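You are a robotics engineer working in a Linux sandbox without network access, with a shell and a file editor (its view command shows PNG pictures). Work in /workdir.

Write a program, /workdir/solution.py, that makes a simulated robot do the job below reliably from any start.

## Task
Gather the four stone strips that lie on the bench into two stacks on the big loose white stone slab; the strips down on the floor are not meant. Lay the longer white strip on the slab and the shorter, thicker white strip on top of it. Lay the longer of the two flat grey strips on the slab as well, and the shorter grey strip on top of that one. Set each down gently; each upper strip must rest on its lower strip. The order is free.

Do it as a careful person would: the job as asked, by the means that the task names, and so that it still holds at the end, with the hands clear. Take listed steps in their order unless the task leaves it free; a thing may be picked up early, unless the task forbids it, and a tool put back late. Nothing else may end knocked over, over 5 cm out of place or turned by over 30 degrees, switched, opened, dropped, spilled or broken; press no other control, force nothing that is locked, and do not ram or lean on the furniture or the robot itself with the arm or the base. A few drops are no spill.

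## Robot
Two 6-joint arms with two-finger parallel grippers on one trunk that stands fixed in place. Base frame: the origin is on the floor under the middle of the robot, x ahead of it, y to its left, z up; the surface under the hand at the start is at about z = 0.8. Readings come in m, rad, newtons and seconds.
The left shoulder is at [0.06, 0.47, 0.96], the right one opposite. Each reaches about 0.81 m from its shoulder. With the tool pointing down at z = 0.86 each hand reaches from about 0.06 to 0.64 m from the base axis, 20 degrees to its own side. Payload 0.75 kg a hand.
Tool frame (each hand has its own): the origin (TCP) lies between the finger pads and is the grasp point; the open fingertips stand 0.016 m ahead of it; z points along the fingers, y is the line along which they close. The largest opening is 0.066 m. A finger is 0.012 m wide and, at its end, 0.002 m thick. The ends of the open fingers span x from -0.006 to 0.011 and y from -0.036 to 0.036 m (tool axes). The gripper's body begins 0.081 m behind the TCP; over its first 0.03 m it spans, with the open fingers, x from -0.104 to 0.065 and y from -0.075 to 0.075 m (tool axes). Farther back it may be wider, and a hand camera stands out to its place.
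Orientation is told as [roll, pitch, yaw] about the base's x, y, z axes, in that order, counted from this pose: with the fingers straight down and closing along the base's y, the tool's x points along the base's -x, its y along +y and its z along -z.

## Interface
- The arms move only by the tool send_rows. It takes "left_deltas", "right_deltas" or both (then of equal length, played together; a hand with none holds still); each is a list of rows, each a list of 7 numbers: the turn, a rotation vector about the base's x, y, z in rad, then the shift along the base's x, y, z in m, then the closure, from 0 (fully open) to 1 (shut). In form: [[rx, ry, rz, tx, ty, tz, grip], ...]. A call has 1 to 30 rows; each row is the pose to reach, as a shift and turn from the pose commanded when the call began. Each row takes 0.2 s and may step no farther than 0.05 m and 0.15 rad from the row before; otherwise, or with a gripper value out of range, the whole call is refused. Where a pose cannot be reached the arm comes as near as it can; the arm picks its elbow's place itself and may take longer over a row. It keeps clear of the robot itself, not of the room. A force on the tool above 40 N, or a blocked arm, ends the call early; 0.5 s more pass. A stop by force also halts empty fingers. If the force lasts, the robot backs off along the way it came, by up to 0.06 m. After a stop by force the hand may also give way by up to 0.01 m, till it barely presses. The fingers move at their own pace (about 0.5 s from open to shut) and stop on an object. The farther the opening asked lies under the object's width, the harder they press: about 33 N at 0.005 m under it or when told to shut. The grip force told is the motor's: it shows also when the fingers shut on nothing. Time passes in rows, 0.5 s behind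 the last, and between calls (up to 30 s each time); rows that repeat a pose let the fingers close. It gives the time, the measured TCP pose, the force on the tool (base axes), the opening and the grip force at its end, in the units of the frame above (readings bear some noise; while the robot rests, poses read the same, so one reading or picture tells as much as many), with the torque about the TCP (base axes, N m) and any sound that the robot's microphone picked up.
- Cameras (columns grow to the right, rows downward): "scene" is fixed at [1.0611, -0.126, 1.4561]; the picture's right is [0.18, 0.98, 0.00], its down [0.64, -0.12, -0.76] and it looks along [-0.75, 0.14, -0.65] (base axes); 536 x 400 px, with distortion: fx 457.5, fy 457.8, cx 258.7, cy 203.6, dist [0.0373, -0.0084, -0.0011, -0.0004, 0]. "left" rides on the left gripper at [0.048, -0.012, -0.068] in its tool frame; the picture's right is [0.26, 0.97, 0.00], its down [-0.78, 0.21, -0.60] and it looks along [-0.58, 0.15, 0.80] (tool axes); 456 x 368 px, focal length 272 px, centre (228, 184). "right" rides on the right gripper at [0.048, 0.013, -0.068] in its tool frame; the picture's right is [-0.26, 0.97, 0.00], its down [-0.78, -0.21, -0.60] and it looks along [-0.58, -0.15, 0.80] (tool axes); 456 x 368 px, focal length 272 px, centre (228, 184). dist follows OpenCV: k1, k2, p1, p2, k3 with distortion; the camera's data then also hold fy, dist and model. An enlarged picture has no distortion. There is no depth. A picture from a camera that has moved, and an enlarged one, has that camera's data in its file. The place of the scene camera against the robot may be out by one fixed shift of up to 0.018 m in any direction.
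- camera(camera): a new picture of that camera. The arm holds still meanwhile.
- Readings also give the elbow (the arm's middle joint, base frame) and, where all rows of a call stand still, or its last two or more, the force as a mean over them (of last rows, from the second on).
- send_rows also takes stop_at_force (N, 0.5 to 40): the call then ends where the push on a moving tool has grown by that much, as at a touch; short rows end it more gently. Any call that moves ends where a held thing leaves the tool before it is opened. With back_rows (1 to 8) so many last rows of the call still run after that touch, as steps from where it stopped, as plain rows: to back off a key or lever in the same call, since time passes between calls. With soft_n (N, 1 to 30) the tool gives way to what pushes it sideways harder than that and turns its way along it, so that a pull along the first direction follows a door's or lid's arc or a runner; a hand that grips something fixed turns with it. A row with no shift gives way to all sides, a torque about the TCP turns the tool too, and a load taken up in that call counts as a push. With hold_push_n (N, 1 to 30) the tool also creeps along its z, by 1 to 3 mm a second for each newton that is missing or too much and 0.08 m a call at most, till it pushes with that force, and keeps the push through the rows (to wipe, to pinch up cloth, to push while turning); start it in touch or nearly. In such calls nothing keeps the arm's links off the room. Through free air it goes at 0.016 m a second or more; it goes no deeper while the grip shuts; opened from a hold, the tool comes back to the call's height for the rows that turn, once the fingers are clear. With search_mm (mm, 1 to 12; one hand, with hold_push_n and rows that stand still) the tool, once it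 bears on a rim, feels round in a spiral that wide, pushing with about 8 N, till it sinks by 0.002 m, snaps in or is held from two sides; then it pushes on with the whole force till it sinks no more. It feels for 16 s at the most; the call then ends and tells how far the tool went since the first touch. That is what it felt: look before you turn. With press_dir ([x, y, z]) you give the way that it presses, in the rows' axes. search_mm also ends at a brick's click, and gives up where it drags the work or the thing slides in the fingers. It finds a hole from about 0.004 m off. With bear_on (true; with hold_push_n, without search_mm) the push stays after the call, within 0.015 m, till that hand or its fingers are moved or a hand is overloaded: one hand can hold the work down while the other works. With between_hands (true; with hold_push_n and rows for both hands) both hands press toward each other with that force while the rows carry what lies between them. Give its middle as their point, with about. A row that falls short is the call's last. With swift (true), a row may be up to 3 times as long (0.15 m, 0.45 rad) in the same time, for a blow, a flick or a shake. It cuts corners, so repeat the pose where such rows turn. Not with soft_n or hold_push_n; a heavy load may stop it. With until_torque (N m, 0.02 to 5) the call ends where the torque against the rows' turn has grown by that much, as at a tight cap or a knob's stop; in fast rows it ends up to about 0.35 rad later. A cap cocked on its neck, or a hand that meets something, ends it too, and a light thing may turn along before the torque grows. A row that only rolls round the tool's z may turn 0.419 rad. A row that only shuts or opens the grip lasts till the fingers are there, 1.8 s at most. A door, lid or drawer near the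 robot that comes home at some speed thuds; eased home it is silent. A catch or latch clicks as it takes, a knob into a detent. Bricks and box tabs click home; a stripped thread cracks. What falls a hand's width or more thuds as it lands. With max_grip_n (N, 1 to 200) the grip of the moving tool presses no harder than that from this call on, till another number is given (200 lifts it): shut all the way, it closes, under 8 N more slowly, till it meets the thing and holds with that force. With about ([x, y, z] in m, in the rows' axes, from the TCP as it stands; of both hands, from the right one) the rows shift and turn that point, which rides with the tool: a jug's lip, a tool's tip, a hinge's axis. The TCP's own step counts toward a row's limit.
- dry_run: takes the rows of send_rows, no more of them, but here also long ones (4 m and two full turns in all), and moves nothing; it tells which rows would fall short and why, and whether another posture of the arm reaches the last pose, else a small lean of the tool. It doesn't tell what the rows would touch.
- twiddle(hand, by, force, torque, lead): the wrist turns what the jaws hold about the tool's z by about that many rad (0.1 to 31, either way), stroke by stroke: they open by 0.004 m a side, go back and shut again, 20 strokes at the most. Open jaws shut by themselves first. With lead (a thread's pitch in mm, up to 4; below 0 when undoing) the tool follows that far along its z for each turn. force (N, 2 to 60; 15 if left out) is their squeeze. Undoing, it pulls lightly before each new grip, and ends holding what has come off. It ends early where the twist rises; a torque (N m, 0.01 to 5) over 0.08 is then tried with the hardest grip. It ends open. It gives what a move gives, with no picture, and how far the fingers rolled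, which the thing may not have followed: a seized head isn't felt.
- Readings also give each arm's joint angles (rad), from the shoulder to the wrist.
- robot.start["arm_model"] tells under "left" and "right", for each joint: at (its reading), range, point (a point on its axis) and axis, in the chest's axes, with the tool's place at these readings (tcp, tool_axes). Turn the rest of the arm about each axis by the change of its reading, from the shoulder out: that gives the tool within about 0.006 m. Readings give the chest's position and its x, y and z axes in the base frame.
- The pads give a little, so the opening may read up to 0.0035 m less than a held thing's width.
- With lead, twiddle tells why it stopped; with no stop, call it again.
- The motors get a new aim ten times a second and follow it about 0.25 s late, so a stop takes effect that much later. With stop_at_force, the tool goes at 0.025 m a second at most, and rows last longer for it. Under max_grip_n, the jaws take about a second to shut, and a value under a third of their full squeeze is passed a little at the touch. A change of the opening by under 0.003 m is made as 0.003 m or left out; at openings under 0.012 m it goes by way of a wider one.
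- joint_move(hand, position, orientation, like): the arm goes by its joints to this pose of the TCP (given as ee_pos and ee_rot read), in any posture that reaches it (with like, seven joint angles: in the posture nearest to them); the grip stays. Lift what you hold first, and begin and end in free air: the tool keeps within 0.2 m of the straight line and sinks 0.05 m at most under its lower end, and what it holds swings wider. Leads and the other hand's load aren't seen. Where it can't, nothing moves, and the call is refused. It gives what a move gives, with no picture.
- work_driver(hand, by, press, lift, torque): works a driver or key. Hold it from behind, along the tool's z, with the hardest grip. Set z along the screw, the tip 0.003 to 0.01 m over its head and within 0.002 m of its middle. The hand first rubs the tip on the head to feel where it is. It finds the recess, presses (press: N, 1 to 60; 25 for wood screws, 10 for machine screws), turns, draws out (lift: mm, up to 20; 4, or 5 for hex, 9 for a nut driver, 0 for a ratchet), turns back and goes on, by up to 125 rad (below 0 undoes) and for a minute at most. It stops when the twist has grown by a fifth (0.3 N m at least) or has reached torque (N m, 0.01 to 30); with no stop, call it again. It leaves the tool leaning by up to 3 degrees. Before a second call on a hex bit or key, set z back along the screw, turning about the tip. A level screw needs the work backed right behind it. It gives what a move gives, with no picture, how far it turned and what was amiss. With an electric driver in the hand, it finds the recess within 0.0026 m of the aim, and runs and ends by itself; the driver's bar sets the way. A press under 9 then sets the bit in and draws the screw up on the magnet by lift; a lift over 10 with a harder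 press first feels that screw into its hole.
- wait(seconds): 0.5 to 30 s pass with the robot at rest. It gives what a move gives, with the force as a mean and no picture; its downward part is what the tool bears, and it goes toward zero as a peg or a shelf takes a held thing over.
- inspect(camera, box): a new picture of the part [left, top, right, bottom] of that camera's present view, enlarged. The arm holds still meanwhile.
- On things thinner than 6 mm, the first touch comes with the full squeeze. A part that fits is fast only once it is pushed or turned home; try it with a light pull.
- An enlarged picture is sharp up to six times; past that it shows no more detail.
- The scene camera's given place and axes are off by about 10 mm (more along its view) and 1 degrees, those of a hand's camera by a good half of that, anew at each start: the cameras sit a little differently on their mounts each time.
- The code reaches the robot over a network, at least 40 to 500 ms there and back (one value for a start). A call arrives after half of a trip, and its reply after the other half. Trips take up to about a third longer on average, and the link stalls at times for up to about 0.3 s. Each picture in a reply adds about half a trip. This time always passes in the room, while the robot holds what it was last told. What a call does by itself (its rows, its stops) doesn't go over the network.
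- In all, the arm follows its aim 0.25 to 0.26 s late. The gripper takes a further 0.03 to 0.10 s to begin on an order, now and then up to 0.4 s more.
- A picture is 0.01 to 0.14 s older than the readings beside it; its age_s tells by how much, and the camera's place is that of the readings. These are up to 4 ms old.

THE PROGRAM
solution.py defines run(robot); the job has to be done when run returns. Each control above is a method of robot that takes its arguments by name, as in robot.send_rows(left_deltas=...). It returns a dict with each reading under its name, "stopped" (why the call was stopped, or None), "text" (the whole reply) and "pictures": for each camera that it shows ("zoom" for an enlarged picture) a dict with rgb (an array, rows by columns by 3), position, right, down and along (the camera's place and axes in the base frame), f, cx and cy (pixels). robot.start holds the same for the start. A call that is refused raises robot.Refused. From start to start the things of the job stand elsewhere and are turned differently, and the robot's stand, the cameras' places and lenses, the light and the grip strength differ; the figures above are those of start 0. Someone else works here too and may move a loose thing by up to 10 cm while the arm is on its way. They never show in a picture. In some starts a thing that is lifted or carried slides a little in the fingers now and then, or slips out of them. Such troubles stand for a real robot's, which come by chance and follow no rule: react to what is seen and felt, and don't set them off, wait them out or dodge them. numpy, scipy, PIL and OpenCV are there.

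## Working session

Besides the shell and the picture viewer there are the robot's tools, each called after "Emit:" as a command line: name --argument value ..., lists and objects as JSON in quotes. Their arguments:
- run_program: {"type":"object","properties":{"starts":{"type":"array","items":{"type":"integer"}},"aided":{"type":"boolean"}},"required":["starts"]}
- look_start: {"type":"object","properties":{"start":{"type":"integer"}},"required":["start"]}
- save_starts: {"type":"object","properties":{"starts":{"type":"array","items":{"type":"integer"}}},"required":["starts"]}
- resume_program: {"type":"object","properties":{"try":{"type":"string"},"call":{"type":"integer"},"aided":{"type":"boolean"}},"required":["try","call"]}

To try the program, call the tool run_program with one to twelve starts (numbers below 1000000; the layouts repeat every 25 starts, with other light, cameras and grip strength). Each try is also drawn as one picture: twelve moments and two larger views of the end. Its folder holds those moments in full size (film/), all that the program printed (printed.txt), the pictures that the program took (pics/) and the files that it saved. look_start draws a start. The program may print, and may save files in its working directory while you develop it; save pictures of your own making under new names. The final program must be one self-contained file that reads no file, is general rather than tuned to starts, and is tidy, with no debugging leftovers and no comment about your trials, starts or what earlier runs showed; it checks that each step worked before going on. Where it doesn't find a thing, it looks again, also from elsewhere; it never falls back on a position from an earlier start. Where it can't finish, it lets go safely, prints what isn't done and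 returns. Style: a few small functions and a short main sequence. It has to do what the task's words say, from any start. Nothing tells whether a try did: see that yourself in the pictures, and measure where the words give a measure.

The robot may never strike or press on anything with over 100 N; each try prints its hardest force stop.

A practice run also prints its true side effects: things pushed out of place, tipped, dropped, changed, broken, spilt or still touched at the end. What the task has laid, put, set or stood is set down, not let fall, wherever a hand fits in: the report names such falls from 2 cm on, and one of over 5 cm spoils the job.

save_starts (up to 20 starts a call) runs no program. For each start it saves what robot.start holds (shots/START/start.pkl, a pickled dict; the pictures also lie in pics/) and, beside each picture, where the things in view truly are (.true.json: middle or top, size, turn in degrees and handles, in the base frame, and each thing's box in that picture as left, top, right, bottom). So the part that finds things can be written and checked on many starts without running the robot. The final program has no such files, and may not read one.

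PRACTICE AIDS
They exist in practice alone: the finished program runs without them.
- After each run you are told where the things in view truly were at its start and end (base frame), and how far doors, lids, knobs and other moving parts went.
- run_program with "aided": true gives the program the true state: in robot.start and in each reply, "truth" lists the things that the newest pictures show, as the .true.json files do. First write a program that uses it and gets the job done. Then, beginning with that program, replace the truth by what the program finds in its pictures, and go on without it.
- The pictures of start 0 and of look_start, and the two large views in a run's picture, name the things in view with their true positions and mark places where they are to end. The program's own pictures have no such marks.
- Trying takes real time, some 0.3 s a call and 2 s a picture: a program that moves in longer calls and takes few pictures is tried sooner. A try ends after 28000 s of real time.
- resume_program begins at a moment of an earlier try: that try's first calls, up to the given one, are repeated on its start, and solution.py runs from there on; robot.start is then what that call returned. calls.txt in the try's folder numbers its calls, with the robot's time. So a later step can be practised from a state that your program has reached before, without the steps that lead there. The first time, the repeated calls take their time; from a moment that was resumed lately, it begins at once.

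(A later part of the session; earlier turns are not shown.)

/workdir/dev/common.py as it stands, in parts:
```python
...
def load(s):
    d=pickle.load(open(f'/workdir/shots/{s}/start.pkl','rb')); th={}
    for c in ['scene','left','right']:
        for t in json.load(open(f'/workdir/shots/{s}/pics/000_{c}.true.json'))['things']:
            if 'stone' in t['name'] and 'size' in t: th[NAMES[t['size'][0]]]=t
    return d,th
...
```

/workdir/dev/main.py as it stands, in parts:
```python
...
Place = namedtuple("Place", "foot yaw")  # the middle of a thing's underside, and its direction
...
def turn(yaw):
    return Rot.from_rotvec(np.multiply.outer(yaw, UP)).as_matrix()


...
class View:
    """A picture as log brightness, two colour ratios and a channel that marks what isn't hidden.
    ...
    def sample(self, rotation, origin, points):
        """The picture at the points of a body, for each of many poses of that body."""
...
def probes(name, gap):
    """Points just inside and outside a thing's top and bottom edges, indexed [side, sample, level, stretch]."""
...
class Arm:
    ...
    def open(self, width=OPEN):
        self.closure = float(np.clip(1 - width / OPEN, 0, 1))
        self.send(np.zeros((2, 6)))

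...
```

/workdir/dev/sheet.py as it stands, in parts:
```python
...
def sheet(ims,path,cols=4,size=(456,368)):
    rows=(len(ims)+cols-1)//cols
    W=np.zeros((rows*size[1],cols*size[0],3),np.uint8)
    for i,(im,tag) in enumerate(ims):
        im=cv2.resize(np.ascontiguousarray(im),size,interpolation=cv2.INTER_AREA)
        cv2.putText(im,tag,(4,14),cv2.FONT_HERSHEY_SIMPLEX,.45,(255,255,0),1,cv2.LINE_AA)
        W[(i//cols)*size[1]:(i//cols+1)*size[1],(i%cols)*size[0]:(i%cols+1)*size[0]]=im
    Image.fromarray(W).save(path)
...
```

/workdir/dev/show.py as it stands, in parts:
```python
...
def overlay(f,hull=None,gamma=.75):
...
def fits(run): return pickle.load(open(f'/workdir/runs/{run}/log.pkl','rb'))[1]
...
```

View /tmp/a.png

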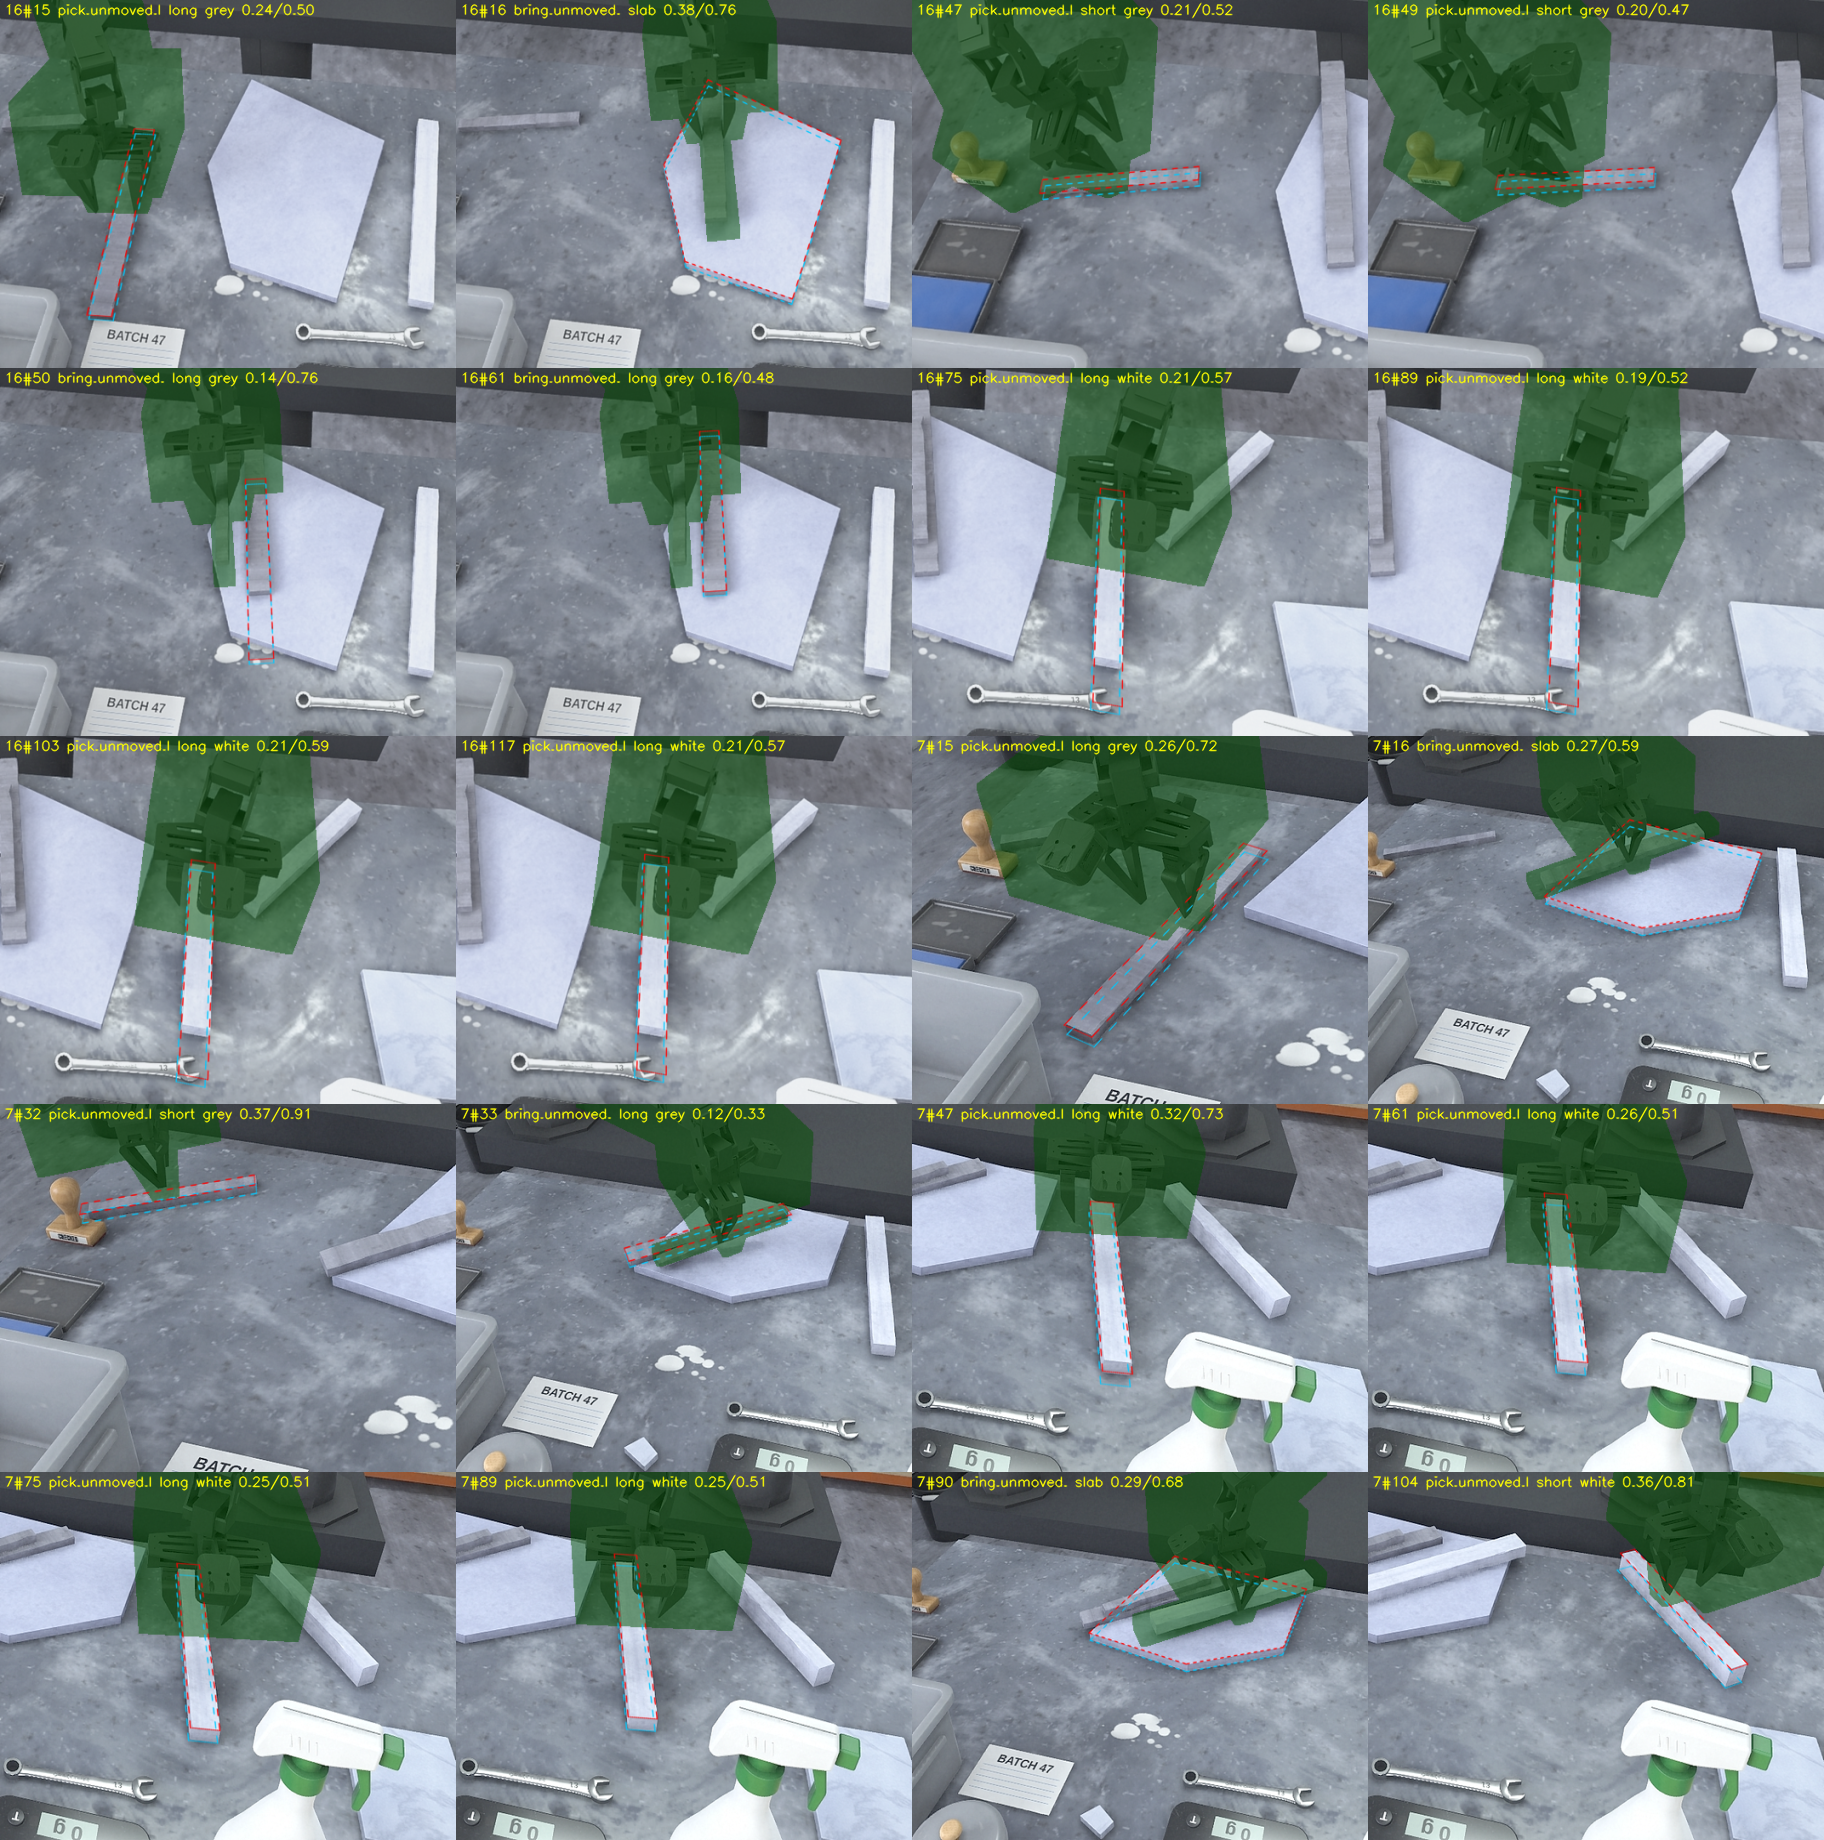

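```bash
cd /workdir/dev && python - <<'E'
from show import *
ims=[]
for run,ids in (('006_start2',[43,53,54,57,60]),('006_start7',[41,55,98,105,133]),('006_start0',[87,91])):
    F=fits(run)
    for i in ids:
        f=F[i]; ims.append((overlay(f,gamma=1),f"{run[9:]}#{i} {f['where'][:14]} {f['parts'][-1]} {f['score']:.2f}/{f['share']:.2f}")); print(f['view']['rgb'].shape, f['view']['slab_colour'])
sheet(ims,'/tmp/a.png',3)
E
cat sheet.py
```

```text
(396, 536, 3) [ 5.241889   -0.05405126  0.37292033]
(396, 536, 3) None
(396, 536, 3) [ 5.020259   -0.03850354  0.38089427]
(396, 536, 3) [ 5.020259   -0.03850354  0.38089427]
(396, 536, 3) [ 5.020259   -0.03850354  0.38089427]
(396, 536, 3) [ 5.340963   -0.1957057   0.46319103]
(396, 536, 3) [ 5.34006    -0.19546565  0.46049714]
(396, 536, 3) [ 5.255946   -0.17626354  0.47015303]
(396, 536, 3) None
(396, 536, 3) [ 5.257924   -0.17699593  0.4695298 ]
(396, 536, 3) [5.2172008  0.08733719 0.42367673]
(396, 536, 3) [5.2172008  0.08733719 0.42367673]
import pickle,sys,cv2,numpy as np
from PIL import Image
def sheet(ims,path,cols=4,size=(456,368)):
    rows=(len(ims)+cols-1)//cols
    W=np.zeros((rows*size[1],cols*size[0],3),np.uint8)
    for i,(im,tag) in enumerate(ims):
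        im=cv2.resize(np.ascontiguousarray(im),size,interpolation=cv2.INTER_AREA)
        cv2.putText(im,tag,(4,14),cv2.FONT_HERSHEY_SIMPLEX,.45,(255,255,0),1,cv2.LINE_AA)
        W[(i//cols)*size[1]:(i//cols+1)*size[1],(i%cols)*size[0]:(i%cols+1)*size[0]]=im
    Image.fromarray(W).save(path)
if __name__=='__main__':
    L=pickle.load(open(f'../runs/{sys.argv[1]}/log.pkl','rb'))
    ims=[(p['rgb'],e[1]+' '+c) for e in L for c,p in e[3].get('pictures',{}).items() if sys.argv[2] in e[1]]
    sheet(ims,sys.argv[3])
```

View /tmp/a.png

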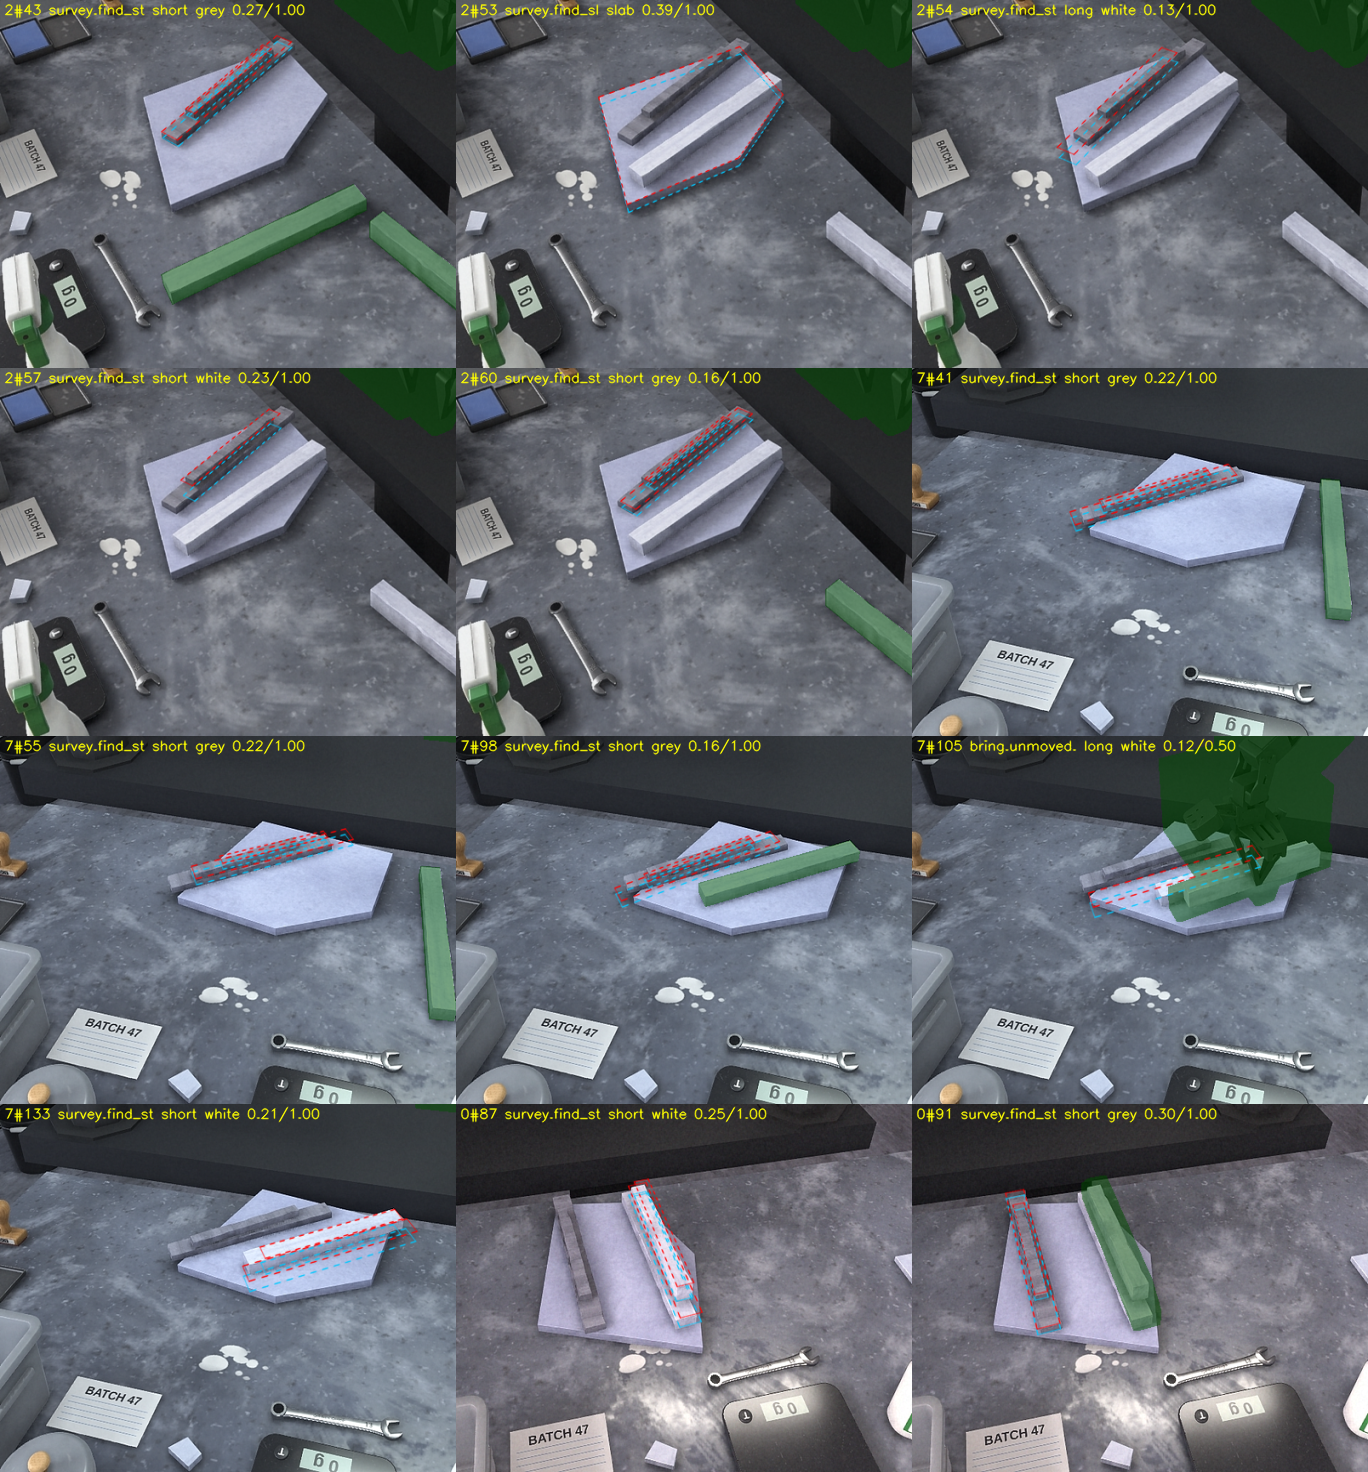

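```bash
cd /workdir && grep -n -B14 -A8 "slipped" runs/006_start7/printed.txt | cut -c1-200 | head -70; cd dev; python - <<'E'
import pickle,numpy as np
for s in (0,16,2,7):
    L,F=pickle.load(open(f'../runs/006_start{s}/log.pkl','rb'))
    print(s,[ (round(float(r['left_grasp_force']),1),round(float(r['right_grasp_force']),1)) for n,w,kw,r in L if w=='pick.open' and max(r['left_grasp_force'],r['right_grasp_force'])>3], set(r['stopped'][20:90] for n,w,kw,r in L if r.get('stopped')))
E
```

```text
195-      long grey    [0.3376 0.0153 0.815 ] -55.7 truth [0.347, -0.009, 0.821] -53.0 tilt 0
196-      short grey   [0.3376 0.0153 0.827 ] -55.7 truth [0.354, -0.019, 0.833] 130.0 tilt 0
197-=== PICK long white
198-141 left pick.overview.go             tip [0.2809 0.3052 0.9903] yaw 4.8 err [ 2.  4. -7.] [ 2.  -1.5  0.3] F [ 0.1 -1.2  8.2] w 0.066 
199-   fit#59 pick.locate ['long white'] [0.4294 0.3208 0.8   ] yaw 7.2 score 0.53/1.00 tilt [-0.1  1.2] 0.2s
200-145 left pick.go                      tip [0.425  0.3211 0.843 ] yaw 6.7 err [ 6.  8. -9.] [-4.4  0.4 -2. ] F [-13.9   4.7   1.3] w 0.058 
201-   fit#60 pick.locate ['long white'] [0.4327 0.321  0.8   ] yaw 7.7 score 0.33/0.63 tilt [0.2 1.1] 0.2s
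202-   fit#61 pick.unmoved.locate ['long white'] [0.451  0.3041 0.8   ] yaw 5.8 score 0.26/0.51 tilt [ 0.5 -0.5] 0.1s
203-149 left pick.feel_down               tip [0.4295 0.3211 0.8131] yaw 7.9 err [ 1. -4.  4.] [0.1 0.5 0.1] F [ 4.6 -1.7  5. ] w 0.058 
204-150 left pick.feel_down               tip [0.4293 0.3212 0.8006] yaw 8.0 err [ 1. -5.  6.] [-0.1  0.6 25.6] F [1.9 0.1 2.7] w 0.0576 stopped in rowose now lies on the row's line
205-151 left pick.feel_down.bears         tip [0.4297 0.321  0.8005] yaw 7.8 err [-2. -2. -4.] [ 0.4 -0.2  3.9] F [-3.2  1.  19.1] w 0.0571 
206-    grip Grip(name='long white', lean=np.float64(0.0), hang=np.float64(0.0005852320616724915)) offset [-0.0236  0.0156  0.    ] mount [0.0009 0.0002 0.0065]
207-155 left withdraw.rise                tip [0.4323 0.32   0.8899] yaw 7.6 err [2. 3. 0.] [ 0.6  0.  -1.7] F [ -3.5  -0.3 -10.2] w 0.0 
208-157 left withdraw.park.go             tip [0.2312 0.2987 1.0331] yaw 0.1 err [ 0. -9.  2.] [ 1.2 -1.3  3.1] F [-0.4  1.7 -9.8] w 0.066 
209:Setback: the long white strip slipped out of the fingers.
210-   fit#69 survey.find_stack.locate ['long grey', 'short grey'] [ 0.3708 -0.0319  0.815 ] yaw -51.8 score 0.21/1.00 tilt [-0.7  0.3] 0.3s
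211-160 SURVEY {'slab': [0.45], 'long white': [0.5, 0.07, 0.51], 'short white': [0.15, 0.08, 0.48], 'long grey+short grey': [0.21], 'short grey?': [0.16, 0.1, 0.13]}
212-      slab         [0.3741 0.0532 0.8   ] 80.3 truth [0.356, 0.064, 0.807] 81.0 tilt 0
213-      long white   [0.4516 0.3051 0.8   ] 5.3 truth [0.431, 0.32, 0.81] -174.0 tilt 0
214-      short white  [0.37   0.4592 0.8   ] 31.9 truth [0.343, 0.475, 0.815] -148.0 tilt 0
215-      long grey    [ 0.3708 -0.0319  0.815 ] -51.8 truth [0.347, -0.009, 0.821] -53.0 tilt 0
216-      short grey   [ 0.3708 -0.0319  0.827 ] -51.8 truth [0.354, -0.019, 0.833] 130.0 tilt 0
217-=== PICK long white
--
219-   fit#73 pick.locate ['long white'] [0.4277 0.3203 0.8   ] yaw 7.3 score 0.53/1.00 tilt [0.  1.1] 0.2s
220-165 left pick.go                      tip [0.4234 0.3229 0.842 ] yaw 7.0 err [ 4. 10. -5.] [-4.3  2.6 -3. ] F [-13.4   5.    1. ] w 0.058 
221-166 left pick.go                      tip [0.4293 0.3206 0.8421] yaw 7.6 err [3. 4. 6.] [ 1.5  0.3 -2.9] F [-13.9   7.2  -0.1] w 0.058 
222-   fit#74 pick.locate ['long white'] [0.4366 0.3217 0.8   ] yaw 7.9 score 0.32/0.63 tilt [0.3 2. ] 0.2s
223-   fit#75 pick.unmoved.locate ['long white'] [0.4531 0.3047 0.8   ] yaw 5.6 score 0.25/0.51 tilt [ 0.3 -1.1] 0.1s
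224-170 left pick.feel_down               tip [0.4276 0.321  0.809 ] yaw 8.0 err [2. 4. 3.] [-0.1  0.6 -4. ] F [ 4.1 -1.6  6. ] w 0.058 
225-171 left pick.feel_down               tip [0.4271 0.3211 0.8006] yaw 7.7 err [-0. -0. -3.] [-0.6  0.6 25.6] F [ 1.6 -0.3  2.8] w 0.0575 stopped in rowose now lies on the row's line
226-172 left pick.feel_down.bears         tip [0.4275 0.3209 0.8005] yaw 7.3 err [ 0. -2. -7.] [ 0.3 -0.2  3.9] F [-0.7  0.8 20.3] w 0.0571 
227-    grip Grip(name='long white', lean=np.float64(0.0), hang=np.float64(0.0007000319999892479)) offset [-0.0239  0.0152  0.    ] mount [0.0009 0.0002 0.0065]
228-      TRUTH long white [0.433, 0.32, 0.835] -174.0 tilt 1 [0.824, 0.847]
229-175 left bring.carry.go               tip [0.4279 0.3209 0.8259] yaw 7.7 err [ 8. 11. -3.] [ 0.3  0.5 -7.8] F [ -2.    1.6 -16.5] w 0.0338 
230-      TRUTH long white [0.422, 0.295, 0.81] -172.0 tilt 0 [0.8, 0.82]
231-177 left withdraw.rise                tip [0.413  0.2814 0.8987] yaw 8.4 err [-2.  1. -2.] [ 0.8 -0.6 -1.1] F [ -1.8   2.5 -10.3] w 0.0 
232-179 left withdraw.park.go             tip [0.2304 0.2982 1.0358] yaw 0.2 err [-10. -11.   3.] [ 0.4 -1.8  5.8] F [ 7.2 -6.4  3.2] w 0.066 
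233:Setback: the long white strip slipped out of the fingers.
234-   fit#83 survey.find_stack.locate ['long grey', 'short grey'] [ 0.3708 -0.0319  0.815 ] yaw -52.2 score 0.22/1.00 tilt [-0.5  0.5] 0.3s
235-182 SURVEY {'slab': [0.45], 'long white': [0.51, 0.07, 0.52], 'short white': [0.16, 0.08, 0.48], 'long grey+short grey': [0.22], 'short grey?': [0.16, 0.1, 0.12]}
236-      slab         [0.3741 0.0532 0.8   ] 80.4 truth [0.356, 0.064, 0.807] 81.0 tilt 0
237-      long white   [0.4418 0.2801 0.8   ] 6.8 truth [0.422, 0.295, 0.81] -172.0 tilt 0
238-      short white  [0.3701 0.4593 0.8   ] 31.9 truth [0.343, 0.475, 0.815] -148.0 tilt 0
239-      long grey    [ 0.3708 -0.0319  0.815 ] -52.2 truth [0.347, -0.009, 0.821] -53.0 tilt 0
240-      short grey   [ 0.3708 -0.0319  0.827 ] -52.2 truth [0.354, -0.019, 0.833] 130.0 tilt 0
241-=== PICK long white
--
430-305 left pick.overview.go             tip [0.2367 0.4071 0.9916] yaw 31.8 err [-1. -6. -6.] [-2.6 -3.5  1.6] F [ 9.1 -3.2  6.5] w 0.0658 
431-   fit#147 pick.locate ['short white'] [0.3387 0.4718 0.8   ] yaw 33.6 score 0.51/1.00 tilt [-0.6  1. ] 0.2s
432-309 left pick.go                      tip [0.3381 0.4726 0.8534] yaw 33.3 err [-5. 11. -6.] [-0.5  0.7 -1.6] F [-12.6  -0.9   1.3] w 0.0498 
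433-   fit#148 pick.locate ['short white'] [0.3439 0.4751 0.8   ] yaw 34.3 score 0.34/0.66 tilt [-0.8  0.9] 0.2s
434-   fit#149 pick.unmoved.locate ['short white'] [0.3679 0.4573 0.8   ] yaw 32.6 score 0.37/0.83 tilt [0.7 0.2] 0.1s
435-313 left pick.feel_down               tip [0.3361 0.4722 0.8118] yaw 34.6 err [-6.  5.  5.] [-2.8  0.6 -1.2] F [2.9 0.6 6.7] w 0.0498 
436-314 left pick.feel_down               tip [0.3339 0.4717 0.8005] yaw 34.0 err [ 3.  4. -6.] [-4.9  0.1 25.5] F [2.1 1.4 5.5] w 0.0491 stopped in rowose now lies on the row's line
437-315 left pick.feel_down.bears         tip [0.3344 0.4716 0.8003] yaw 33.7 err [ 0. -2. -5.] [ 0.4 -0.1  3.8] F [-8.9  1.4 29.1] w 0.0485 
438-    grip Grip(name='short white', lean=np.float64(0.0), hang=np.float64(0.0005064239936046766)) offset [-0.0302  0.0131  0.    ] mount [0.0009 0.0002 0.0065]
439-      TRUTH short white [0.347, 0.479, 0.841] -148.0 tilt 0 [0.826, 0.857]
440-318 left bring.carry.go               tip [0.3396 0.4732 0.8267] yaw 34.2 err [-2.  7. -2.] [ 0.8  1.6 -3.8] F [ -2.2  -1.3 -15.8] w 0.0258 
441-      TRUTH short white [0.354, 0.443, 0.815] -147.0 tilt 0 [0.8, 0.83]
442-320 left withdraw.rise                tip [0.3491 0.4295 0.8929] yaw 34.5 err [3. 1. 3.] [1.6 0.9 0.7] F [ -1.7   0.2 -10.8] w 0.0 
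443-322 left withdraw.park.go             tip [0.2349 0.3023 1.0314] yaw 0.3 err [-2. -9.  5.] [4.9 2.3 1.4] F [ 0.3  0.8 -9.4] w 0.066 
444:Setback: the short white strip slipped out of the fingers.
445-   fit#151 survey.find_stack.locate ['long white', 'short white'] [0.3931 0.1353 0.815 ] yaw -55.4 score 0.21/1.00 tilt [-0.9  0.7] 0.4s
446-   fit#161 survey.find_stack.locate ['long grey', 'short grey'] [ 0.3796 -0.0272  0.815 ] yaw -50.5 score 0.17/1.00 tilt [0.1 0.7] 0.3s
447-325 SURVEY {'slab': [0.42], 'long white+short white': [0.21], 'short white?': [0.22, 0.1, 0.48], 'long white': [0.39, 0.08, 0.34], 'short white': [0.23, 0.1, 0.48], 'long grey+short grey': [0.17],
448-      slab         [0.3737 0.0536 0.8   ] 80.3 truth [0.356, 0.064, 0.807] 81.0 tilt 0
449-      long white   [0.3657 0.1134 0.815 ] -55.5 truth [0.347, 0.125, 0.825] 127.0 tilt 0
450-      short white  [0.3796 0.4273 0.8   ] 32.3 truth [0.354, 0.443, 0.815] -147.0 tilt 0
451-      long grey    [ 0.3796 -0.0272  0.815 ] -50.5 truth [0.347, -0.009, 0.821] -53.0 tilt 0
0 [(0.0, 32.8), (0.1, 33.5), (32.5, 0.1), (33.2, 0.1)] {'eft hand): the force on the tool changed by as much as was asked; the ', 'ight hand): the force on the tool changed by as much as was asked; the', 'ft hand): the force on the tool changed by as much as was asked; the c', 'ght hand): the force on the tool changed by as much as was asked; the '}
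16 [(0.1, 32.9), (0.0, 32.9)] {'ight hand): the force on the tool changed by as much as was asked; the', 'ght hand): the force on the tool changed by as much as was asked; the '}
2 [(0.1, 33.1), (0.0, 32.9), (32.7, 0.2)] {'eft hand): the force on the tool changed by as much as was asked; the ', 'ight hand): the force on the tool changed by as much as was asked; the', 'ft hand): the force on the tool changed by as much as was asked; the c', 'ght hand): the force on the tool changed by as much as was asked; the '}
7 [(0.1, 19.9), (0.1, 20.1), (19.6, 0.1), (20.1, 0.1), (20.2, 0.0), (20.5, 0.0), (20.0, 0.1), (20.0, 0.1), (20.3, 0.1)] {'eft hand): the force on the tool changed by as much as was asked; the ', 'ft hand): the held thing left the tool; the commanded pose is now the ', 'ft hand): the force on the tool changed by as much as was asked; the c', 'ght hand): the force on the tool changed by as much as was asked; the '}
```

```bash
cd /workdir/dev && cat > replay.py <<'E'
import pickle,numpy as np,cv2,main as M
np.set_printoptions(suppress=True,linewidth=220,precision=3)
def log(run): return pickle.load(open(f'/workdir/runs/{run}/log.pkl','rb'))
def view(f,mask=True):
    v=M.View.__new__(M.View); v.__dict__.update(f['view'])
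    r,g,b=cv2.split(np.log(cv2.GaussianBlur(v.rgb.astype(np.float32),(0,0),0.8)+10))
    v.image=cv2.merge([(r+g+b)/3,3*(r-g),3*(b-g),np.ones_like(g)])
    if mask: v.image[np.unpackbits(v.mask)[:g.size].reshape(g.shape)==0]=0
    return v
E
cat > t2.py <<'E'
from replay import *
import sys
def steps(v,name,place,gap):
    pts,_,w=M.probes(name,gap)
    i,o=v.sample(M.turn(place.yaw)[None],place.foot[None],pts)[0]
    seen=(i[...,3]+o[...,3]>1.999).all(0)
    return (i-o).mean(0)[...,:3],seen*w
for run in sys.argv[1:]:
    L,F=log(run)
    for k,f in enumerate(F):
        if 'unmoved' not in f['where']: continue
        name=f['parts'][0]; known=M.Place(*f['k']['known'])
        g=next(g for g in F[k::-1] if 'survey' in g['where'] and np.allclose(g['view']['matrix'],f['view']['matrix']))
        moved=np.subtract(f['truth'][name]['centre'],g['truth'][name]['centre'])@M.turn(known.yaw)
        out=[]
        for gap in (0.003,0.005):
            a,_=steps(view(g,False),name,known,gap); b,w=steps(view(f),name,known,gap)
            d=np.linalg.norm(a-b,axis=-1); m=np.linalg.norm(a,axis=-1)+np.linalg.norm(b,axis=-1)
            r=d/(m+0.15)
            out+=[w.sum()/2,(w*(r>.35)).sum()/w.sum(),(w*r).sum()/w.sum(),np.sort(r[w>0])[-2:].round(2)]
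        print(run[9:],k,f['where'][:5],name,(moved[:2]*1e3).round(),*[np.round(x,2) for x in out])
E
python t2.py 006_start0 006_start16 006_start2 006_start7
```

```text
0 15 pick. long grey [-81.   6.] 0.46 0.9 0.59 [0.81 0.82] 0.4 0.75 0.57 [0.8  0.81]
0 31 pick. long grey [0. 0.] 0.46 0.0 0.05 [0.07 0.12] 0.5 0.0 0.05 [0.08 0.12]
0 32 bring slab [0. 0.] 0.52 0.0 0.06 [0.18 0.25] 0.52 0.0 0.05 [0.16 0.17]
0 48 pick. short grey [0. 0.] 0.5 0.0 0.07 [0.12 0.13] 0.43 0.0 0.06 [0.08 0.11]
0 50 pick. short grey [0. 0.] 0.5 0.0 0.07 [0.09 0.12] 0.43 0.0 0.06 [0.08 0.08]
0 51 bring long grey [0. 0.] 0.37 0.0 0.08 [0.2  0.24] 0.33 0.0 0.07 [0.13 0.14]
0 65 pick. long white [0. 0.] 0.52 0.0 0.08 [0.25 0.27] 0.5 0.0 0.08 [0.16 0.27]
0 67 pick. long white [0. 0.] 0.54 0.0 0.08 [0.22 0.24] 0.53 0.0 0.08 [0.17 0.27]
0 68 bring slab [0. 0.] 0.66 0.0 0.06 [0.19 0.24] 0.6 0.0 0.06 [0.2  0.21]
0 82 pick. short white [0. 0.] 0.67 0.12 0.11 [0.38 0.39] 0.59 0.05 0.11 [0.33 0.38]
0 84 pick. short white [0. 0.] 0.67 0.08 0.11 [0.37 0.37] 0.66 0.05 0.11 [0.33 0.43]
0 85 bring long white [0. 0.] 0.79 0.0 0.1 [0.23 0.26] 0.75 0.0 0.1 [0.22 0.23]
16 15 pick. long grey [0. 0.] 0.46 0.0 0.04 [0.1  0.11] 0.5 0.0 0.03 [0.06 0.08]
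16 16 bring slab [0. 0.] 0.74 0.0 0.03 [0.09 0.11] 0.71 0.0 0.03 [0.08 0.09]
16 47 pick. short grey [0. 0.] 0.38 0.0 0.04 [0.07 0.1 ] 0.43 0.0 0.05 [0.1  0.13]
16 49 pick. short grey [0. 0.] 0.38 0.0 0.05 [0.07 0.07] 0.43 0.0 0.05 [0.06 0.07]
16 50 bring long grey [0. 0.] 0.46 0.0 0.09 [0.25 0.33] 0.45 0.0 0.07 [0.19 0.22]
16 61 bring long grey [0. 0.] 0.46 0.05 0.09 [0.28 0.36] 0.45 0.0 0.08 [0.2  0.23]
16 75 pick. long white [0. 0.] 0.37 0.0 0.09 [0.15 0.18] 0.39 0.0 0.1 [0.14 0.18]
16 89 pick. long white [0. 0.] 0.37 0.0 0.09 [0.17 0.18] 0.33 0.0 0.1 [0.16 0.18]
16 103 pick. long white [0. 0.] 0.37 0.0 0.09 [0.15 0.18] 0.39 0.0 0.1 [0.13 0.18]
16 117 pick. long white [0. 0.] 0.37 0.0 0.09 [0.15 0.18] 0.39 0.0 0.1 [0.13 0.18]
2 15 pick. long grey [0. 0.] 0.87 0.0 0.06 [0.2 0.2] 0.83 0.0 0.06 [0.17 0.17]
2 17 pick. long grey [0. 0.] 0.87 0.0 0.07 [0.22 0.25] 0.83 0.0 0.07 [0.2  0.21]
2 18 bring slab [0. 0.] 0.68 0.0 0.04 [0.18 0.24] 0.65 0.0 0.04 [0.18 0.24]
2 34 pick. short grey [0. 0.] 0.82 0.0 0.09 [0.18 0.34] 0.79 0.0 0.11 [0.17 0.3 ]
2 35 bring long grey [0. 0.] 1.0 0.02 0.1 [0.29 0.36] 1.0 0.05 0.11 [0.39 0.51]
2 49 pick. long white [0. 0.] 0.65 0.0 0.05 [0.16 0.18] 0.55 0.0 0.04 [0.16 0.16]
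2 51 pick. long white [0. 0.] 0.63 0.0 0.05 [0.16 0.2 ] 0.55 0.0 0.05 [0.17 0.17]
2 52 bring slab [0. 0.] 0.49 0.0 0.1 [0.32 0.33] 0.44 0.08 0.13 [0.37 0.38]
7 15 pick. long grey [0. 0.] 0.62 0.0 0.06 [0.13 0.13] 0.6 0.0 0.07 [0.19 0.2 ]
7 16 bring slab [0. 0.] 0.57 0.0 0.05 [0.16 0.17] 0.58 0.03 0.07 [0.26 0.4 ]
7 32 pick. short grey [0. 0.] 0.82 0.0 0.06 [0.09 0.18] 0.82 0.0 0.04 [0.08 0.09]
7 33 bring long grey [0. 0.] 0.24 0.0 0.1 [0.16 0.2 ] 0.2 0.0 0.07 [0.06 0.21]
7 47 pick. long white [52. 19.] 0.5 0.78 0.6 [0.86 0.86] 0.5 1.0 0.72 [0.85 0.86]
7 61 pick. long white [0. 0.] 0.5 0.0 0.08 [0.14 0.15] 0.5 0.0 0.08 [0.13 0.26]
7 75 pick. long white [0. 0.] 0.5 0.0 0.08 [0.14 0.18] 0.5 0.0 0.08 [0.12 0.23]
7 89 pick. long white [0. 0.] 0.5 0.0 0.07 [0.13 0.15] 0.5 0.0 0.08 [0.12 0.16]
7 90 bring slab [0. 0.] 0.66 0.0 0.06 [0.13 0.13] 0.66 0.0 0.06 [0.14 0.2 ]
7 104 pick. short white [0. 0.] 0.76 0.04 0.08 [0.28 0.44] 0.75 0.04 0.09 [0.34 0.37]
7 105 bring long white [0. 0.] 0.15 0.0 0.05 [0.06 0.06] 0.13 0.0 0.04 [0.04 0.04]
7 114 bring long white [0. 0.] 0.15 0.0 0.05 [0.07 0.1 ] 0.13 0.0 0.04 [0.05 0.05]
7 123 bring long white [0. 0.] 0.15 0.0 0.06 [0.07 0.08] 0.13 0.0 0.04 [0.04 0.06]
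7 149 pick. short white [0. 0.] 0.79 0.03 0.09 [0.27 0.44] 0.75 0.0 0.1 [0.34 0.35]
7 167 pick. short white [0. 0.] 0.71 0.04 0.09 [0.3  0.45] 0.72 0.04 0.1 [0.31 0.41]
7 168 bring long white [0. 0.] 0.15 0.0 0.05 [0.06 0.06] 0.13 0.0 0.04 [0.05 0.05]
7 177 bring long white [0. 0.] 0.15 0.0 0.04 [0.06 0.07] 0.13 0.0 0.04 [0.04 0.05]
7 186 bring long white [0. 0.] 0.15 0.0 0.05 [0.06 0.07] 0.13 0.0 0.04 [0.04 0.04]
7 212 pick. short white [0. 0.] 0.64 0.04 0.1 [0.31 0.42] 0.66 0.05 0.11 [0.33 0.43]
7 213 bring long white [0. 0.] 0.15 0.0 0.05 [0.05 0.08] 0.13 0.0 0.05 [0.05 0.05]
7 222 bring long white [0. 0.] 0.15 0.0 0.06 [0.06 0.1 ] 0.13 0.0 0.05 [0.05 0.06]
7 231 bring long white [0. 0.] 0.15 0.0 0.05 [0.06 0.07] 0.13 0.0 0.04 [0.03 0.05]
```

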